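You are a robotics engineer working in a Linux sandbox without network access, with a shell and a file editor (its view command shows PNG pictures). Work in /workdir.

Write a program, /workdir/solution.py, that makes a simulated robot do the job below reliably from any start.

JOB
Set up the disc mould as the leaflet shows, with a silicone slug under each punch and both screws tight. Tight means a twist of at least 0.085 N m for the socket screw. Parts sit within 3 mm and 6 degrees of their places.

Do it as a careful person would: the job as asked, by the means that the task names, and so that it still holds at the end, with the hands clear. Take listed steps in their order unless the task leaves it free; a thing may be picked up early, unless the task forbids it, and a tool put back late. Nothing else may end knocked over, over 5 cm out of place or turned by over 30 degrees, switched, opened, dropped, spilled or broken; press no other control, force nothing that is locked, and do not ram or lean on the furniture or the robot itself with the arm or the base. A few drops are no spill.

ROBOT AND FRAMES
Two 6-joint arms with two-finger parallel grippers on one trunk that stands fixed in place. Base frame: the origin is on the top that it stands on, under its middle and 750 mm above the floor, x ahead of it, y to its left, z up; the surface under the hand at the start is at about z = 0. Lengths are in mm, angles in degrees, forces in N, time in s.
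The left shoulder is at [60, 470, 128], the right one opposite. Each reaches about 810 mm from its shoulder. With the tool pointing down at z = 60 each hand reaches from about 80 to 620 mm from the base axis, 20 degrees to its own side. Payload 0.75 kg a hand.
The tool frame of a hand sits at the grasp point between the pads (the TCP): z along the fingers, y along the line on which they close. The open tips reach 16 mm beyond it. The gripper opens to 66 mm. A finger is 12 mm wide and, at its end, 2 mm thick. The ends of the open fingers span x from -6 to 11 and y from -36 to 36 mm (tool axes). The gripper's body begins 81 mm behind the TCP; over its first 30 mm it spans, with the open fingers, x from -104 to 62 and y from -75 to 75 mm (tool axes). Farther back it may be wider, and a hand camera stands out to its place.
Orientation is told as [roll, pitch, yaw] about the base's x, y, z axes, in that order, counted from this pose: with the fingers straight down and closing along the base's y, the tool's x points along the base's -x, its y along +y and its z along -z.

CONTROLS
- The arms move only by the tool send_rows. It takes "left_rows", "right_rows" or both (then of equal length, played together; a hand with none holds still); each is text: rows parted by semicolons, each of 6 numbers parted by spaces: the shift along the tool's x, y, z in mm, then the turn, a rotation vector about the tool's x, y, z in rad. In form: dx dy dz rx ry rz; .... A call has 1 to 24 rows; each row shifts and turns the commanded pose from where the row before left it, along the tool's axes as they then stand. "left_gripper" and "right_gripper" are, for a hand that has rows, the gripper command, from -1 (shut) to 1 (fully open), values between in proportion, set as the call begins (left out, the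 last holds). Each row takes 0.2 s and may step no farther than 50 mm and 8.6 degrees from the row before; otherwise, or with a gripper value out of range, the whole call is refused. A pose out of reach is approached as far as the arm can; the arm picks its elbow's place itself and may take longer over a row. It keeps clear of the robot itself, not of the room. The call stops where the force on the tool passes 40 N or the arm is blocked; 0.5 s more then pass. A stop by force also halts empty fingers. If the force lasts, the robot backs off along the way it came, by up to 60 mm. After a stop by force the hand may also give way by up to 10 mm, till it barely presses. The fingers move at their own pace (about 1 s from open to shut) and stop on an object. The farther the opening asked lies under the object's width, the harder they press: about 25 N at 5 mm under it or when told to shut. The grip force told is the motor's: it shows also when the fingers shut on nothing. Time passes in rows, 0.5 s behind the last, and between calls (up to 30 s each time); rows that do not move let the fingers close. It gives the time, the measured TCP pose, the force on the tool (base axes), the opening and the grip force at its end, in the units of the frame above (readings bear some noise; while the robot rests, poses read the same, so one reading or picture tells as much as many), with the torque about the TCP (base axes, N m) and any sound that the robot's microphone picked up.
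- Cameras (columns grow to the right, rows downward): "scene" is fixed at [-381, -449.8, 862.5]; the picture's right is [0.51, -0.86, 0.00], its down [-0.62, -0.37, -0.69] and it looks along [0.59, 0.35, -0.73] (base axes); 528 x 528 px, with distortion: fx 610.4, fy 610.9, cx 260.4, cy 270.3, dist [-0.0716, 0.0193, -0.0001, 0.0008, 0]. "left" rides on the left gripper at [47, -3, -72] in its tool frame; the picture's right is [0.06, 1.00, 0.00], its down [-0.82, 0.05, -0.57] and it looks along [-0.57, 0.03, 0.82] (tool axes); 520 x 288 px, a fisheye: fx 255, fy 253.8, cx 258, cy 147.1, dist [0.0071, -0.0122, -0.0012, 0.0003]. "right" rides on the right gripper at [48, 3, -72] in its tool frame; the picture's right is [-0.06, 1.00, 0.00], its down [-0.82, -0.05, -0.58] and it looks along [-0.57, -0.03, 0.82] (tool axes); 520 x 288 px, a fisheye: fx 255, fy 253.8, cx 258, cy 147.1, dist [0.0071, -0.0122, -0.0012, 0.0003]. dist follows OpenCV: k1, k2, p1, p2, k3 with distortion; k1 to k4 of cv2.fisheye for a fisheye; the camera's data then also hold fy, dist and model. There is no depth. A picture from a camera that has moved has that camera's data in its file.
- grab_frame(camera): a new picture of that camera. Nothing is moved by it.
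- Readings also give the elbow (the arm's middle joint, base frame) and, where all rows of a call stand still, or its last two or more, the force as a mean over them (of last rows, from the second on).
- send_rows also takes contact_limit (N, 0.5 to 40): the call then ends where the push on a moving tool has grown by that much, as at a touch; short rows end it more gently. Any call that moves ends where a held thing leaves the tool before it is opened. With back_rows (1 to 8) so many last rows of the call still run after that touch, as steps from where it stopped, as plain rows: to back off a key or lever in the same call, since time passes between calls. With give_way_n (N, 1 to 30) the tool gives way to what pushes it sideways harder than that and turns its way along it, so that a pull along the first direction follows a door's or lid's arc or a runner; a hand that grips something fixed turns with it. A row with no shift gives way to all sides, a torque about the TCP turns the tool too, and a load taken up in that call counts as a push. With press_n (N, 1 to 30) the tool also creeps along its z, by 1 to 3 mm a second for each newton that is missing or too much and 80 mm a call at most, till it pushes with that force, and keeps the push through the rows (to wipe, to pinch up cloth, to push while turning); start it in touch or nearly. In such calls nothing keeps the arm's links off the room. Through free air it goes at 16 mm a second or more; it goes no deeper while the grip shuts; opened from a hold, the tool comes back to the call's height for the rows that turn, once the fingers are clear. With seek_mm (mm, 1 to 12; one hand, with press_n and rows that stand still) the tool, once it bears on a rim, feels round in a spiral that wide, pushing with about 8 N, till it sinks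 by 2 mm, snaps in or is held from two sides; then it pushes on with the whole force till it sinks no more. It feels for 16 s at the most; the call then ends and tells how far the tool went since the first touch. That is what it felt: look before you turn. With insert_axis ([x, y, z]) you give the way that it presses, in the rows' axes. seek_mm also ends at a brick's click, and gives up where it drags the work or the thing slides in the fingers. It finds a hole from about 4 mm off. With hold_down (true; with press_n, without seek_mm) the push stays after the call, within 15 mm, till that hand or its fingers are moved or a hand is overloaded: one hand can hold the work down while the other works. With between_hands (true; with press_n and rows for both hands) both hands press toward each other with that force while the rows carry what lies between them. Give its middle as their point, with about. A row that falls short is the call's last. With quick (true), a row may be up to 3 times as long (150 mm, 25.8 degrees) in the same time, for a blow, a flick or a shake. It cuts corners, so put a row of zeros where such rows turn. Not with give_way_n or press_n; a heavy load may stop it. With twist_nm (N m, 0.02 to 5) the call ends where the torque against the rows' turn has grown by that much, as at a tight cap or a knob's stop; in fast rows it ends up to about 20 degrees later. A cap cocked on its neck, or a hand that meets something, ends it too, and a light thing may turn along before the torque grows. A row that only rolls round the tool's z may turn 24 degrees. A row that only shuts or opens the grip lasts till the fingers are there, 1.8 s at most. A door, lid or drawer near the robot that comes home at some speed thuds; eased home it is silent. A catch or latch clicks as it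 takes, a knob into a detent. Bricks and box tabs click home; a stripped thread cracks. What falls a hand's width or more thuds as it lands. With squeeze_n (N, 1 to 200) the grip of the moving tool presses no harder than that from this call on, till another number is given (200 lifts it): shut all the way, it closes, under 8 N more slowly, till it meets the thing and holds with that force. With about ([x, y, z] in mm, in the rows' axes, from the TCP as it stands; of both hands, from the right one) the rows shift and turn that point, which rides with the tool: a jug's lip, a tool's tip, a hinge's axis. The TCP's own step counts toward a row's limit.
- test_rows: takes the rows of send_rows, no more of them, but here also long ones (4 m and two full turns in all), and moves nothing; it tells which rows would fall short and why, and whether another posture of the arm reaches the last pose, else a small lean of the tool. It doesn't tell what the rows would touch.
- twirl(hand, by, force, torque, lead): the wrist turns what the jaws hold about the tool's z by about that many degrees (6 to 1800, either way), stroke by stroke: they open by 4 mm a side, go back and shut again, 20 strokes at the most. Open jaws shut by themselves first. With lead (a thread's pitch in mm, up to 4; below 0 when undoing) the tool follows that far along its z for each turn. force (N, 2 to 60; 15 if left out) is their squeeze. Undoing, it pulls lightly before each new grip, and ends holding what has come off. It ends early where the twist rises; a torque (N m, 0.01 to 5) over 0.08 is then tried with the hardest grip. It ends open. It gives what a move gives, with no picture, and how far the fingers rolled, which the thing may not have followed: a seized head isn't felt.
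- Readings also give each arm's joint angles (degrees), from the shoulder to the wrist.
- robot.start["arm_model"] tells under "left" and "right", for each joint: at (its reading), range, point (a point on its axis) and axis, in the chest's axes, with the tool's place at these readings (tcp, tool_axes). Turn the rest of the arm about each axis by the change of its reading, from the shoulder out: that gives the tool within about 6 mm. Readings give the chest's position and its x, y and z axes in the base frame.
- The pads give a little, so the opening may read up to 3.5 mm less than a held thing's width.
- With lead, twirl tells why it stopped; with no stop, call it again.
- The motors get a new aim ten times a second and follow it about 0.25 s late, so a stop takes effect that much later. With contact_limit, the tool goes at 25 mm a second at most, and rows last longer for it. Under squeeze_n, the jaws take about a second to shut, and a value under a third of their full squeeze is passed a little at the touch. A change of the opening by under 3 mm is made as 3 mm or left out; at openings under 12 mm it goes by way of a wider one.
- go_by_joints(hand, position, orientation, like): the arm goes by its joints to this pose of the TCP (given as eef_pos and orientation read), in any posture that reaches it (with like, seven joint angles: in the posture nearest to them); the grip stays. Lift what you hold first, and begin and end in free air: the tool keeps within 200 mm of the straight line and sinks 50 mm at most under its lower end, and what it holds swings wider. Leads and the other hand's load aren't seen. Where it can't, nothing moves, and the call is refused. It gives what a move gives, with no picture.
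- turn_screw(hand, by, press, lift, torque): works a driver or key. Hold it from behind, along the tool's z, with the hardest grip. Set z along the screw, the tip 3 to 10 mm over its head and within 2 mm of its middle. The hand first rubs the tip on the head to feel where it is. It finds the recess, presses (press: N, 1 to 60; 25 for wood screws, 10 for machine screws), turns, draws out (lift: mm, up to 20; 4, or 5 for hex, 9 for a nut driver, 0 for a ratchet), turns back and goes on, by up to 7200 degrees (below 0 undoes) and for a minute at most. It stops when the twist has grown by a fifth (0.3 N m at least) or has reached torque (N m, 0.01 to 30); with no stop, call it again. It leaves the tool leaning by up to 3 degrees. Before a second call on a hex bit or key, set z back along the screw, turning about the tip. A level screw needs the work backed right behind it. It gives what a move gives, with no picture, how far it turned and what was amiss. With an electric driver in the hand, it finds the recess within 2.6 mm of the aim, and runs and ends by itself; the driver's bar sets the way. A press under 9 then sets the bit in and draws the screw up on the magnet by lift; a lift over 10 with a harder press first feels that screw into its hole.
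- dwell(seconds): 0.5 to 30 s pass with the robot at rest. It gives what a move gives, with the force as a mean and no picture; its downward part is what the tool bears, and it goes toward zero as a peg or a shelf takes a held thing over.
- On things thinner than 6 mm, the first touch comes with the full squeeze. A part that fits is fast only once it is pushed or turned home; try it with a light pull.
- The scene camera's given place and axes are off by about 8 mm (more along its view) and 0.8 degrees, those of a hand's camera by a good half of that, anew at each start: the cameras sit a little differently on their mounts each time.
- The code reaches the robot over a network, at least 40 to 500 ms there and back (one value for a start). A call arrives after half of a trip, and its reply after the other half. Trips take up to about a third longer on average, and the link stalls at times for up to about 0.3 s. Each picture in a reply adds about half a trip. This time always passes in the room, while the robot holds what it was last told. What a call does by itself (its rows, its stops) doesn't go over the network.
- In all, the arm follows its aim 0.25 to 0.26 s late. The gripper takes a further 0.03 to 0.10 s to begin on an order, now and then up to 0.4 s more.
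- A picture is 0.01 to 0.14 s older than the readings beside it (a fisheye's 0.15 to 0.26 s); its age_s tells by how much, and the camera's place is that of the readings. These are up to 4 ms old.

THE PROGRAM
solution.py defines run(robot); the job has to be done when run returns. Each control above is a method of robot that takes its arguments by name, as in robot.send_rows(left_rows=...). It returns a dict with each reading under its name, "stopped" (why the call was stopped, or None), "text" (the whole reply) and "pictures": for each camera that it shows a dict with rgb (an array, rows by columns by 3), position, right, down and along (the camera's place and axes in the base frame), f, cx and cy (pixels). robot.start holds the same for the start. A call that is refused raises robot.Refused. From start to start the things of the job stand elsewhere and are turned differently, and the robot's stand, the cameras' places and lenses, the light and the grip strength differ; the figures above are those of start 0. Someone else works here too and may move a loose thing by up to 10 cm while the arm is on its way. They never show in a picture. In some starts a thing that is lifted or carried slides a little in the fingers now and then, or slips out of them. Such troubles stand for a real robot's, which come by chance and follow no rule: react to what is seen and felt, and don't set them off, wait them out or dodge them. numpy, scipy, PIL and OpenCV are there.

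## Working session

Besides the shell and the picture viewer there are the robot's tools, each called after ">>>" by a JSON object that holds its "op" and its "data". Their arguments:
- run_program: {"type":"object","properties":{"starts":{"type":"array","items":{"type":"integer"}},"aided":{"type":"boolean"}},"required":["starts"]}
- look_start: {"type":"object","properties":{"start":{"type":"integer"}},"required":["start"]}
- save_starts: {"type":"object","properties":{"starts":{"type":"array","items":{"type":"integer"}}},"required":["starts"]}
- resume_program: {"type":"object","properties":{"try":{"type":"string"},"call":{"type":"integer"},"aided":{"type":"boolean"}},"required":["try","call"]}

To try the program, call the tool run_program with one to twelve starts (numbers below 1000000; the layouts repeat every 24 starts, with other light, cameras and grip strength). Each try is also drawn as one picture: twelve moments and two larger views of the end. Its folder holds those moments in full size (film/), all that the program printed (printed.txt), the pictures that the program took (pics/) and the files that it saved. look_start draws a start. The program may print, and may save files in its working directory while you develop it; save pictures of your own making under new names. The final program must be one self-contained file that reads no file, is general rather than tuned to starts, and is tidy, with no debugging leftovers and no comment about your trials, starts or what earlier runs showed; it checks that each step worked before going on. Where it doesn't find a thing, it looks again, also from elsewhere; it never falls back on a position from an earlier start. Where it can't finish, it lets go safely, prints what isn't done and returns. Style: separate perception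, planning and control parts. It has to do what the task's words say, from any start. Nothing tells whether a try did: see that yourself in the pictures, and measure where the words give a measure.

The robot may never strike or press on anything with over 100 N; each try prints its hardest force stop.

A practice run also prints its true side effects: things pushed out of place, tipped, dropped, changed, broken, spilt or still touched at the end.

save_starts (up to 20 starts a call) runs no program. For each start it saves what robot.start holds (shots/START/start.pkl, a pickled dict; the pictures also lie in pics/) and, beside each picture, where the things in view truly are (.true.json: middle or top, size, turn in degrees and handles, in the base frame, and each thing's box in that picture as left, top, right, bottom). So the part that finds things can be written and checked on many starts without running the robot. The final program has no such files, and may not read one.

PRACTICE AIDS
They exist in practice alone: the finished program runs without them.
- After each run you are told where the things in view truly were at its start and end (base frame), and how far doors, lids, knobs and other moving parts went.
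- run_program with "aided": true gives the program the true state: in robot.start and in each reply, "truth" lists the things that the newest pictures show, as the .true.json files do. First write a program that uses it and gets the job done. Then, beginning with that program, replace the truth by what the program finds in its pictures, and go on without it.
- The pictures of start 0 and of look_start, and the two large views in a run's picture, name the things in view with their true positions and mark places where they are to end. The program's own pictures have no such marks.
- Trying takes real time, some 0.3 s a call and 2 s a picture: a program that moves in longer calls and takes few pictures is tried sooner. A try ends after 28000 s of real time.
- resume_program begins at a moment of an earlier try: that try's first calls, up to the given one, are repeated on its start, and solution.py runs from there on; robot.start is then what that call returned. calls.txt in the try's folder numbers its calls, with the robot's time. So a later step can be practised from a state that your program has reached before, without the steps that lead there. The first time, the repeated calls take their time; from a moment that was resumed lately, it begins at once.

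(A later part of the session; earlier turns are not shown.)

```bash
cd /workdir; ls; wc -l src/*.py; cat dev/e30.py; cat build.sh
```

```text
__pycache__
build.sh
dev
pics
runs
shots
solution.py
src
start0
tmp
   114 src/00_head.py
   319 src/10_shapes.py
   201 src/20_picture.py
   116 src/22_calib.py
   151 src/24_find.py
   207 src/25_astray.py
   392 src/26_bench.py
    92 src/30_kin.py
    94 src/32_plan.py
   443 src/34_grasp.py
   190 src/50_hand.py
   164 src/52_insert.py
   523 src/60_fitter.py
   157 src/70_job.py
    13 src/90_run.py
  3176 total
# forced plate flips and drops (dev experiment). Screws are left out.
SAVED=set();PLAN={};RNG=None;NOTE=[]
def checkpoint(job,step,trouble):
    robot=job.hands.of['left'].robot;k=leaflet_steps().index(step);robot.tag='%d %s'%(k,step)
    if not trouble:
        save_state(job,robot,'state%d_%d.pkl'%(k,robot.n))
        if k not in SAVED and k%4==1: finish(job,robot)
        SAVED.add(k)
        if k==1 and 'flip' in PLAN:
            seat=PLAN.pop('flip');F=job.fitter
            try:
                F.take(seat,job.bench.spares(seat.shape));F.see_held(job.hands.at_work.look());F.turn_over();F.put_down(seat);NOTE.append('flipped')
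            except Trouble as e:
                note('PREFLIP',e);NOTE.append('PREFLIP %s'%e);job.stand_down()
    if trouble and 'suit its seat' not in str(trouble): NOTE.append('%d:%s'%(k,str(trouble).replace('the ','').replace(' plate','')[:26]))
def finish(job,robot): dump(robot,cal=(job.bench.calibration.errors,job.bench.calibration.mounts),B=job.bench.mould and job.bench.mould.pose)
_find=Fitter.find_hole
def find_hole(self,seat,over):
    hand=self.hands.at_work;k=int(hand.robot.tag.split()[0] or 0)
    if PLAN.get(k):
        PLAN[k]-=1;held=hand.held;B=self.bench;sp=Space(hand.side,B.things(),held.width+12,held)
        y=RNG.choice([-1,1])*RNG.uniform(32,72);x=RNG.uniform(-45,30);yaw=RNG.normal(0,7)
        for z,spin in itertools.product(range(35,130,5),(0,180)):
            T=B.mould.pose@flat_pose(x,y,yaw+spin,z)@inv(held.pose)
            if np.isfinite(strain(sp,raised(T,(0,10,25)))) and sp.postures([T])[1][0]>4: break
        else: note('NO DROP PLACE');return _find(self,seat,over)
        self.hands.travel(shifted(T,UP*25));hand.slide(T,8)
        note('FORCED DROP',held.shape.name,round(x),round(y),z)
        hand.set_opening(held.width+12);hand.rise(40);hand.set_opening(0)
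        raise Trouble('DROP')
    return _find(self,seat,over)
Fitter.find_hole=find_hole
def run(robot):
    global RNG
    import traceback
    robot=Spy(robot);job=Job(robot);S=leaflet_steps();robot.tag='0'
    RNG=np.random.default_rng(int(abs(robot.start['right_eef_pos'][0]*100+robot.start['left_eef_pos'][1]*10)))
    PLAN[4]=2;PLAN[19]=2;PLAN['flip']=S[RNG.choice([4,19])].seat
    job.done|={s for s in S if s.seat and s.seat.shape in(SCREW,THERMOMETER)};job.ATTEMPTS=16
    try:
        try: job.work()
        except Trouble as e: note('END',e);NOTE.append('END')
        job.stand_down()
    except Exception: note(traceback.format_exc());NOTE.append('CRASH '+robot.tag)
    finally: finish(job,robot);print(' '.join(NOTE)[:500])
#!/bin/bash
# usage: build.sh [dev script]  -> solution.py
cd /workdir
if [ -n "$1" ]; then cat src/[0-8]*.py dev/devlib.py "$1" > solution.py; else cat src/*.py | grep -v '#DEV$' > solution.py; fi
python -m py_compile solution.py && wc -l solution.py
```

```bash
cd /workdir; cat src/00_head.py src/34_grasp.py
```

```text
"""Sets up the disc mould: inserts, retainer plate, screws, slugs, punches, pillars, press plate, thermometer.

Parts of the file:
  shapes      what the parts and the robot measure
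  perception  shapes fitted to the pictures of the hand cameras, and the arms calibrated from them
  planning    kinematics, clearances, choice of grasps and paths
  control     moves, grips and insertions
  job         the leaflet's steps, each one checked

Lengths are in mm. Poses are 4 x 4 matrices; a_b is the pose of frame b in frame a.
"""
import copy
import itertools
from collections import Counter, defaultdict
from dataclasses import dataclass, field, replace

import cv2
import numpy as np
from numpy.linalg import inv, norm
from scipy.spatial.transform import Rotation

UP = np.array([0.0, 0.0, 1.0])
TOOL_DOWN = np.diag([-1.0, 1.0, -1.0])


class Trouble(Exception):
    """A step did not work."""


class Absent(Trouble):
    """A part is not where it was thought to be."""


class Askew(Trouble):
    """A part cannot be set in as it is held."""


class NoSlug(Askew):
    """A punch has sunk too deep."""


class Overturned(Askew):
    """A plate is held upside down."""


class Cornered(Trouble):
    """No grasp gets at a part."""


class MouldMoved(Trouble):
    """The mould is not where it was seen before."""


# A computation that a poor picture upsets is dealt with like any other trouble.
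TROUBLES = (Trouble, ValueError, cv2.error)


def first_of(option):
    return option[0]


def pose(position=(0, 0, 0), rotation=None):
    matrix = np.eye(4)
    matrix[:3, 3] = position
    if rotation is not None:
        matrix[:3, :3] = rotation
    return matrix


def turn(rotvec):
    return cv2.Rodrigues(np.array(rotvec, float))[0]


def rotvec_of(rotation):
    return Rotation.from_matrix(rotation).as_rotvec()


def flat_pose(x, y, yaw=0.0, z=0.0):
    """An upright pose; yaw in degrees."""
    return pose((x, y, z), turn(UP * np.radians(yaw)))


def yaw_of(matrix):
    return np.degrees(np.arctan2(matrix[1, 0], matrix[0, 0]))


def tilt_of(matrix):
    return np.degrees(np.arccos(np.clip(matrix[2, 2], -1, 1)))


def wrap(degrees, period=360.0):
    return (degrees + period / 2) % period - period / 2


def step_pose(step):
    """The pose of a shift and a rotation vector."""
    return pose(step[:3], turn(step[3:6]))


def step_of(matrix):
    return np.r_[matrix[:3, 3], rotvec_of(matrix[:3, :3])]


def pose_gap(a, b):
    """Shift and turn, in their parent's axes, that take pose b to pose a."""
    return np.r_[a[:3, 3] - b[:3, 3], rotvec_of(a[:3, :3] @ b[:3, :3].T)]


def shifted(matrix, shift):
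    return pose(shift) @ matrix


def carry(matrix, points):
    return np.asarray(points, float) @ matrix[:3, :3].T + matrix[:3, 3]


# ======================================================================================================
# Planning: grasps, strokes and views
# ======================================================================================================

@dataclass(frozen=True)
class Handling:
    """How a kind of part is taken. A lean is the fingers' angle against the part's axis, in degrees."""
    side: str              # the hand that is tried first
    grip: float            # how high over the part's foot the pads hold it
    depth: float           # how far the fingertips reach past that
    leans: tuple           # the least and the greatest lean with which it can be set in
    best_lean: float = 0.0
    slack: float = 8.0     # how much wider than the part the fingers open to let go


HANDLING = {
    INSERT: Handling("left", 29.0, 5.0, (-24, 24)),
    RETAINER: Handling("left", 7.5, 4.0, (-24, 24)),
    PRESS_PLATE: Handling("left", 7.5, 4.0, (-24, 24)),
    SCREW: Handling("right", 22.5, 4.0, (-48, 32), slack=16.0),
    SLUG: Handling("right", 8.5, 2.0, (-8, 8)),
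    PUNCH: Handling("right", 20.0, 5.0, (-24, 32), best_lean=8.0),
    PILLAR: Handling("right", 58.0, 5.0, (-48, 32)),
    THERMOMETER: Handling("right", 41.0, 6.0, (-48, 32), best_lean=16.0),
}
WIDEST_OPENING, LOOKING_OPENING, OPENING_ROOMS = 66.0, 26.0, (18.0, 9.0)
HOVER, LIFT, STAND_OFF = 26.0, 42.0, 55.0
MOST_LEAN, ASLANT, MOST_OFF_MIDDLE = 52.5, 48.0, 40.0
SCREW_HOME, SCREW_PITCH, SCREW_GRIP, TURNING_OPENING = 20.0, 1.0, 22.8, 20.0


@dataclass(frozen=True)
class Seat:
    """A part's place in the bolster's frame, with the heights of its foot at the hole's rim and at home."""
    shape: object
    place: tuple
    rim: float
    home: float
    fall: float = 0.0   # how far above home the fingers have to let go

    def at(self, height):
        return flat_pose(*self.place, 0, height)

    def opens_in(self, member):
        """Whether the hole's rim lies in the top of this member of the mould."""
        rim = carry(inv(member.pose), [(*self.place, self.rim)])
        return abs(rim[0, 2] - member.shape.height) < 1 and member.shape.distance(rim)[0] < 1


def sides_for(shape):
    return sorted(SIDES, key=lambda side: side != HANDLING[shape].side)


@dataclass(frozen=True, eq=False)
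class Grip:
    """The tool's pose on a part, in the part's frame, and the part's width between the fingers.

    The fingertips may stay short of that pose by the spare depth.
    """
    lean: float
    tool: np.ndarray
    width: float
    spare_depth: float

    def held(self, shape):
        return Held(shape, inv(self.tool), self.width)

    def off_middle(self, shift):
        return replace(self, tool=shifted(self.tool, (shift, 0, 0)))


def grip_on(shape, lean, height=None):
    """The grip across a part: at its usual height, or at its thickest if the fingers come from its side."""
    if height is None:
        height = HANDLING[shape].grip if abs(lean) < 60 else np.mean(max(shape.steps)[1:])
    if isinstance(shape, Block):
        width = shape.width
    else:
        width = 2 * max(radius for radius, low, high in shape.steps if low <= height <= high)
    depth = max(HANDLING[shape].depth, 4.0 * (abs(lean) > 20))
    return Grip(lean, tool_at(UP * height, 0, lean) @ pose(UP * depth - PINCH), width, depth - 0.5)


def makeshift_grips(shape):
    """Yields costs and grips that serve only to lift a lying part away from a wall.

    They take it across at other places, or by its two ends. If they come askew, it turns straight between the pads.
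    """
    if isinstance(shape, Block):
        for lean, shift in itertools.product((0, -20, 20, -40, 40), (-20, 20, -MOST_OFF_MIDDLE, MOST_OFF_MIDDLE)):
            yield abs(lean) / 12, grip_on(shape, lean).off_middle(shift)
        return
    grips = [grip_on(shape, side * lean, height) for side in (-1, 1) for lean in range(45, 136, 15)
             for height in (4, shape.height / 2, shape.height - 4)]
    if shape.height < WIDEST_OPENING - 12:
        grips += [Grip(90, tool_at(UP * shape.height / 2, 0, 90) @ flat_pose(0, 0, roll) @ pose((shift, 0, 3) - PINCH),
                       shape.height, 4.5) for roll in (-90, 90) for shift in (-3, 0, 3)]
    for askew, grip in itertools.product((0, -20, 20), grips):
        if not askew or abs(grip.lean) == 90:
            yield abs(askew) / 4, replace(grip, tool=grip.tool @ pose(PINCH) @ flat_pose(0, 0, askew) @ pose(-PINCH))


def lean_of(tool_part):
    return np.degrees(np.arctan2(-tool_part[0, 2], -tool_part[2, 2]))


def overhang(shape, tool_part):
    """How far a part reaches up between the fingers."""
    return PINCH[2] - carry(tool_part, shape.skin())[:, 2].min()


def lies(tilt):
    return 45 < tilt < 135


def spins_of(shape, tilt=0.0):
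    """The turns about its own axis at which a part that rests at this tilt can be gripped."""
    if isinstance(shape, Block):
        return 0, 180
    return [half + aside for half in (0, 180) for aside in (0, -12, 12, -24, 24)] if lies(tilt) else range(0, 360, 15)


def tilts_of(shape):
    """The tilts at which a part can be put down, the most upright first."""
    return shape.rests if shape in RACKED else (0, *shape.rests)


@dataclass(frozen=True)
class Grasp:
    part: Thing
    side: str
    grip: Grip
    spin: float
    opening: float

    def frame(self, part_pose):
        """The part's pose, turned about its axis so that the grip applies."""
        return part_pose @ flat_pose(0, 0, self.spin)

    def tool(self, part_pose):
        """The tool's pose, raised where the fingertips would meet the bench."""
        tool = self.frame(part_pose) @ self.grip.tool
        lowest = carry(tool, np.vstack(Fingers(self.opening).both([Fingers.TIP_NEAR, Fingers.TIP_FAR])))[:, 2].min()
        return shifted(tool, UP * max(min(part_pose[2, 3], 0) + 0.6 - lowest, 0))

    def shallowness(self, part_pose):
        """What it costs that the bench keeps the fingertips from closing around the part's middle."""
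        _, aside, lost = carry(inv(self.tool(part_pose)) @ self.frame(part_pose) @ self.grip.tool, PINCH) - PINCH
        return np.inf if lost > self.grip.spare_depth else 4 * abs(aside) + lost ** 2

    def is_blind(self, bench):
        """Whether the part lies behind something for the camera of the hand that comes for it."""
        part_pose = bench.pose_of(self.part)
        eye = (drawn_back(self.tool(part_pose), 15) @ bench.calibration.mount(self.side))[:3, 3]
        points = carry(part_pose, axis_of(self.part.shape))
        return lies(tilt_of(part_pose)) and hidden_by(bench.things(without=self.part), points, eye).mean() > 0.5

    def resembles(self, other):
        return (norm(self.part.place - other.part.place) < 10 and self.side == other.side
                and self.grip.width == other.grip.width and abs(self.grip.lean - other.grip.lean) < 10
                and abs(wrap(self.spin - other.spin)) < 35)


def raised(tool, rises):
    return [shifted(tool, UP * rise) for rise in rises]


def drawn_back(tool, distance):
    return tool @ pose(-UP * distance)


def strain(space, tools):
    """How ill a tool pose, and the ones near it that follow, suit the arm; infinite where they will not do."""
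    if 180 - tilt_of(tools[0]) > MOST_LEAN or space.arm.margin(space.arm.joints(tools[0])) < 0:
        return np.inf
    postures, gaps = space.postures(tools)
    if gaps.min() < 0.5 or np.abs(postures - postures[0]).max() > 60:
        return np.inf
    _, _, elbow, forearm, pitch, roll = postures[0]
    return (20 / (gaps.min() + 1) + (forearm / 25) ** 2 + abs(roll) / 70 + (max(50 - elbow, 0) / 12) ** 2
            + (max(40 - pitch, 0) / 12) ** 2 + 4 / (1 + min(space.arm.margin(joints) for joints in postures)))


def plan_seating(bench, side, seat, tool_part, width, short=0.0):
    """The strain and the spin of the easiest way to hold a part, which has this pose in the hand, into its seat.

    The part may stay short of its full depth by so much.
    """
    handling, off_middle = HANDLING[seat.shape], norm(carry(inv(tool_part), PINCH)[:2])
    if not handling.leans[0] - 6 < lean_of(tool_part) < handling.leans[1] + 6 or off_middle > 16:
        return np.inf, None
    space = Space(side, bench.things(), min(width + handling.slack, WIDEST_OPENING))
    depth, goal = seat.rim - seat.home - seat.fall, bench.mould.pose @ seat.at(seat.home + seat.fall)
    rises = short, depth + 8, depth + HOVER
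    return min((strain(space, raised(goal @ flat_pose(0, 0, spin) @ inv(tool_part), rises)), spin)
               for spin in spins_of(seat.shape))


def free_spots(bench, arm, shape):
    """Places on the bench that have room for a part and suit the arm, the best first."""
    spots = np.array([(x, y, 8.0) for x in range(40, 341, 20) for y in range(-360, 361, 20) if np.hypot(x, y) > 140])
    room = np.min([thing.shape.distance(carry(inv(thing.pose), spots))
                   for thing in (*bench.things(), *bench.keys, *MAST)], axis=0)
    costs = (3 * np.maximum(np.abs(norm((arm.shoulder - spots)[:, :2], axis=1) - 345) - 35, 0)
             + 0.1 * norm(spots - bench.mould.place, axis=1)
             - 3 * np.minimum(room, shape.height / 2 + 50 + 50 * isinstance(shape, Block)))
    return spots[np.argsort(costs)[:60:4]]


def rests_at(bench, side, held, spot, tilt):
    """The strains and the poses with which a held part can be put down at a spot, the easiest first."""
    obstacles, opening = bench.things() + bench.keys, min(held.width + HANDLING[held.shape].slack, WIDEST_OPENING)
    empty, loaded = Space(side, obstacles, opening), Space(side, obstacles, opening, held)
    options = []
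    for yaw, spin in itertools.product(range(0, 360, 15), (0, 180) if lies(tilt) else [0]):
        rest = resting(held.shape, spot, yaw, tilt) @ flat_pose(0, 0, spin)
        cost = strain(empty, [rest @ inv(held.pose)])
        if np.isfinite(cost):
            options.append((cost + strain(loaded, raised(rest @ inv(held.pose), (8, HOVER + 8))), rest))
    return sorted((option for option in options if np.isfinite(option[0])), key=first_of)


class Route:
    """Plans how a part gets to its seat: by one grasp if that will do, else by being put down better in between.

    The goal of a grasp is the seat, or the tilt at which the part is to be put down, or just to get it clear.
    """

    SEAT, CLEAR = "seat", "clear"
    FAILURE = 30.0   # what it costs that a like grasp has failed

    def __init__(self, bench, seat, failed=()):
        self.bench, self.seat, self.shape, self.failed = bench, seat, seat.shape, failed
        self.handling = HANDLING[seat.shape]
        self.goals = (self.SEAT, *tilts_of(seat.shape))
        self.known_costs = {}

    def seating_costs(self, side):
        least, greatest = self.handling.leans
        for lean in range(least, greatest + 1, 8):
            grip = grip_on(self.shape, lean)
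            yield (abs(lean - self.handling.best_lean) / 6
                   + plan_seating(self.bench, side, self.seat, inv(grip.tool), grip.width)[0]), grip

    def resting_costs(self, side, tilt):
        spots = free_spots(self.bench, Arm(side), self.shape)[:2]
        for lean in range(-176, 177, 8):
            if abs(abs(lean) - tilt) < (MOST_LEAN - 4 if self.shape.rests else 41):
                grip = grip_on(self.shape, lean)
                costs = [cost for spot in spots
                         for cost, _ in rests_at(self.bench, side, grip.held(self.shape), spot, tilt)]
                yield abs(abs(lean) - tilt) / 12 + min(costs, default=np.inf) / 2, grip

    def grip_costs(self, side, goal):
        """How ill the grips suit a goal, the best first."""
        if goal == self.CLEAR:
            return makeshift_grips(self.shape)
        if (side, goal) not in self.known_costs:
            costs = self.seating_costs(side) if goal == self.SEAT else self.resting_costs(side, goal)
            self.known_costs[side, goal] = sorted(costs, key=first_of)
        return self.known_costs[side, goal]

    def easiest_grasp(self, parts, side, goal, obstacles, room, limit):
        best = (limit, None)
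        for (cost, grip), part in itertools.product(self.grip_costs(side, goal), parts):
            if cost >= best[0]:
                break
            part_pose, opening = self.bench.pose_of(part), min(grip.width + room, WIDEST_OPENING)
            back = overhang(self.shape, inv(grip.tool)) + HOVER
            space = Space(side, self.bench.things(without=part) + obstacles, opening)
            for spin in spins_of(self.shape, tilt_of(part_pose)):
                grasp = Grasp(part, side, grip, spin, opening)
                tool = grasp.tool(part_pose)
                way = raised(tool, (0, LIFT / 2, LIFT)) + [drawn_back(tool, 12), drawn_back(tool, back)]
                total = (cost + grasp.shallowness(part_pose) + self.FAILURE * sum(map(grasp.resembles, self.failed))
                         + strain(space, way))
                if total < best[0]:
                    best = min(best, (total + 12 * grasp.is_blind(self.bench), grasp), key=first_of)
        return best

    def best_grasp(self, parts, goals, obstacles, room, limit=np.inf):
        """The strain and the grasp for the first of these goals that can be reached with a strain under the limit."""
        for goal, side in itertools.product(goals, sides_for(self.shape)):
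            cost, grasp = self.easiest_grasp(parts, side, goal, obstacles, room, limit)
            if grasp:
                return cost, grasp
        return np.inf, None

    def grasp(self, parts):
        """The best grasp on any of these parts.

        If it can, it is none that keeps failing, keeps off the hex key, is no makeshift and has room at the fingers.
        """
        for limit, obstacles, goals, room in itertools.product((2 * self.FAILURE, np.inf), (self.bench.keys, []),
                                                               (self.goals, [self.CLEAR]), OPENING_ROOMS):
            _, grasp = self.best_grasp(parts, goals, obstacles, room, limit)
            if grasp:
                return grasp
        raise Cornered(f"no grasp suits the {self.shape.name}")

    def rest(self, side, held):
        """A pose in which to put down the held part: as upright as may be, and so that the next grasp gets further.

        A slender part that the arm cannot lay flat is set down aslant, and tips over from there.
        """
        for rank, tilt in enumerate(tilts_of(self.shape) + (ASLANT,) * (self.shape in RACKED)):
            further, any_rest = self.goals[:rank + 1], None
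            for spot in free_spots(self.bench, Arm(side), self.shape):
                rests = rests_at(self.bench, side, held, spot, tilt)
                options = [(cost / 2 + self.best_grasp([Thing(self.shape, on_bench(self.shape, rest))], further,
                                                       self.bench.keys, OPENING_ROOMS[0])[0], rest)
                           for cost, rest in (rests if lies(tilt) or isinstance(self.shape, Block) else rests[:1])]
                cost, rest = min(options, key=first_of, default=(np.inf, None))
                if np.isfinite(cost):
                    return rest
                any_rest = rest if any_rest is None else any_rest
            if any_rest is not None:
                return any_rest
        raise Trouble(f"there is no place to put the {self.shape.name} down")


def plan_handover(bench, side, held):
    """How a plate that is held upside down is offered to the other hand, which takes it from its far face.

    Returns the offering tool's pose, the plate's pose in that tool's frame, and the other hand's grip.
    """
    shape, giving, best = held.shape, Space(side, bench.things(), held.width, held), (np.inf, None)
    for x, z, dip, spin in itertools.product((200, 240, 280), range(250, 451, 40), (50, 65, 80), (0, 180)):
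        offer = tool_at((x, 0, z), 90 * giving.arm.sign, dip) @ pose(-PINCH)
        tool_plate = held.pose @ pose(UP * shape.height, turn((np.pi, 0, 0))) @ flat_pose(0, 0, spin)
        taking = Space(OTHER_SIDE[side], [*bench.things(), Thing(shape, offer @ tool_plate)], WIDEST_OPENING)
        postures, room = giving.postures([offer])
        for lean, shift in itertools.product(range(-36, 37, 18), carry(inv(tool_plate), PINCH)[0] + (-28, 28)):
            grip = grip_on(shape, lean).off_middle(shift)
            more, gaps = taking.postures([drawn_back(offer @ tool_plate @ grip.tool, back) for back in (0, STAND_OFF)])
            if room.min() > 25 and gaps.min() > 3 and abs(shift) < MOST_OFF_MIDDLE:
                cost = z / 50 + abs(lean - 10) / 40 + 40 / min(map(giving.arm.margin, [*postures, *more]))
                best = min(best, (cost, (offer, tool_plate, grip)), key=first_of)
    if best[1] is None:
        raise Askew(f"the {shape.name} cannot be handed over as it is held")
    return best[1]


def shoves_at(part):
    """Yields level lines that meet a lying part at an end or a side, and squarely.

    Each is told by the fingertips' first and last point, and by the point to which the part gets ahead of them.
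    """
    shape, yaw = part.shape, yaw_at(part.shape, part.pose, 90)
    if isinstance(shape, Block):
        radius, lengths = shape.height / 2, (40, 80, 120)
        meetings = [((-sign * shape.length / 2, y, radius), 90 - 90 * sign, 0.8 * shape.length)
                    for sign in (-1, 1) for y in (-15, 0, 15)]
        meetings += [((x, -sign * shape.width / 2, radius), 90 * sign, shape.width)
                     for sign in (-1, 1) for x in (-60, 0, 60)]
    else:
        radius, lengths = shape.radius, (25, 50)
        meetings = [(UP * height, way, 0) for height in (3, shape.height / 2, shape.height - 3) for way in (-90, 90)]
        meetings += [(UP * 3, 0, 0), (UP * (shape.height - 3), 180, 0)]
    for point, way, ahead in meetings:
        point = carry(part.pose, point)
        for slant, aside, length in itertools.product((0, -12, 12, -25, 25), (0, -3, 3), lengths):
            frame = flat_pose(*point[:2], yaw + way + slant, max(point[2] - radius, 0) + 2.5)
            yield carry(frame, [(along, aside, 0) for along in (-radius - 9, length, length + ahead)])


def plan_shove(bench, part, random):
    """The arm, and its first and last pose, with which the shut fingertips push a part toward open ground.

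    Chance has a part in the choice, so that a shove which has not helped is not made over and over.
    """
    things, room = [*bench.things(without=part), *bench.keys, *MAST], 60 if isinstance(part.shape, Block) else 40
    lines = [(random.uniform(0, 8) - min(gaps_to(things, [front])[0], room), (first, last))
             for first, last, front in shoves_at(part) if gaps_to(things, np.linspace(first, front, 20)).min() > 4.5]
    best = (np.inf, None)
    for (cost, ends), side in itertools.product(sorted(lines, key=first_of), SIDES):
        if cost + 8 > best[0]:
            break
        around, free = Space(side, [*things, part], 0), Space(side, things, 0)
        for heading, lean in itertools.product(range(0, 360, 20), (0, -20, 20, -35, 35)):
            tools = [tool_at(point, heading, lean) @ pose(-PINCH) for point in np.linspace(*ends, 5)]
            total = cost + strain(around, [drawn_back(tools[0], back) for back in (0, 15, LIFT)]) / 2
            if total < best[0]:
                total += strain(free, tools + raised(tools[-1], (15, LIFT))) / 2
                best = min(best, (total, (side, tools[0], tools[-1])), key=first_of)
    if best[1] is None:
        raise Trouble(f"there is no room to get at the {part.shape.name}")
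    return best[1]


def turning_pose(foot, heading):
    """The tool's pose with the fingertips around the head of a screw whose foot is here."""
    return tool_at(foot + UP * SCREW_GRIP, heading) @ pose(-PINCH)


def plan_strokes(obstacles, foot):
    """The arm, and the first and the last heading, of the longest clockwise stroke around a screw."""
    options = []
    for side in SIDES:
        space = Space(side, obstacles, TURNING_OPENING)
        reach = (foot - space.arm.shoulder)[:2]
        headings = np.degrees(np.arctan2(reach[1], reach[0])) + np.arange(-150.0, 151.0, 10.0)
        postures, low = space.postures([turning_pose(foot + 3 * UP, heading) for heading in headings])
        _, high = space.postures([turning_pose(foot + HOVER * UP, heading) for heading in headings])
        for free, run in itertools.groupby(range(len(headings)), lambda k: low[k] > 3.0 and high[k] > 8):
            run = list(run)
            if free and len(run) > 8:
                spare = max(1, (len(run) - 25) // 2)
                first, last = headings[run[-1 - spare]], headings[run[spare]]
                options.append((first - last - 8 * max(60 - postures[0][2], 0) - norm(reach) / 10, side, first, last))
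    if not options:
        raise Trouble("there is no room to turn the screw")
    return max(options)[1:]


PARK = np.array([35.0, -8.0, 100.0, 0.0, 112.0, 0.0])
NEAR_VIEW, FAR_VIEW = np.array([0, -8, 105, 0, 112, 0.0]), np.array([0, 6, 83, 0, 103, 0.0])
SURVEY = {"left": [NEAR_VIEW + WAIST * waist for waist in (35, 62, 87, 112)]
          + [FAR_VIEW + WAIST * waist for waist in (96, 81, 66, 51)],
          "right": [NEAR_VIEW + WAIST * waist for waist in (10, 35, 65, 95)]
          + [FAR_VIEW + WAIST * waist for waist in (90, 74, 58, 42)]}


def bearing_to(arm, place):
    return np.degrees(np.arctan2(place[1] - arm.shoulder[1], place[0] - arm.shoulder[0]))


def views_of(arm, place):
    """Yields, for one side after another, tool poses that show a place on the bench from near by."""
    for aside in (0, -55, 50, -110, 100, 25, -25):
        heading = bearing_to(arm, place) + aside * arm.sign
        ahead = flat_pose(0, 0, heading)[:3, 0]
        tools = [tool_at(place * (1, 1, 0) - back * ahead + height * UP, heading, lean)
                 for back, height, lean in ((45, 125, 0), (15, 125, -12), (75, 120, 16), (-15, 135, -24), (40, 175, 0))]
        yield [tool for tool in tools if norm((tool[:3, 3] - arm.shoulder)[:2]) > 120]


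def views_over(arm, point):
    """Tool poses that show a point of the mould from close by: from above, and from both sides."""
    return [tool_at(point + UP * 42, bearing_to(arm, point) + aside, lean) @ pose((0, shift, 0) - PINCH)
            for aside, lean, shift in ((0, -6, 0), (0, 0, 48), (0, 0, -48), (70, -4, 0))]
```

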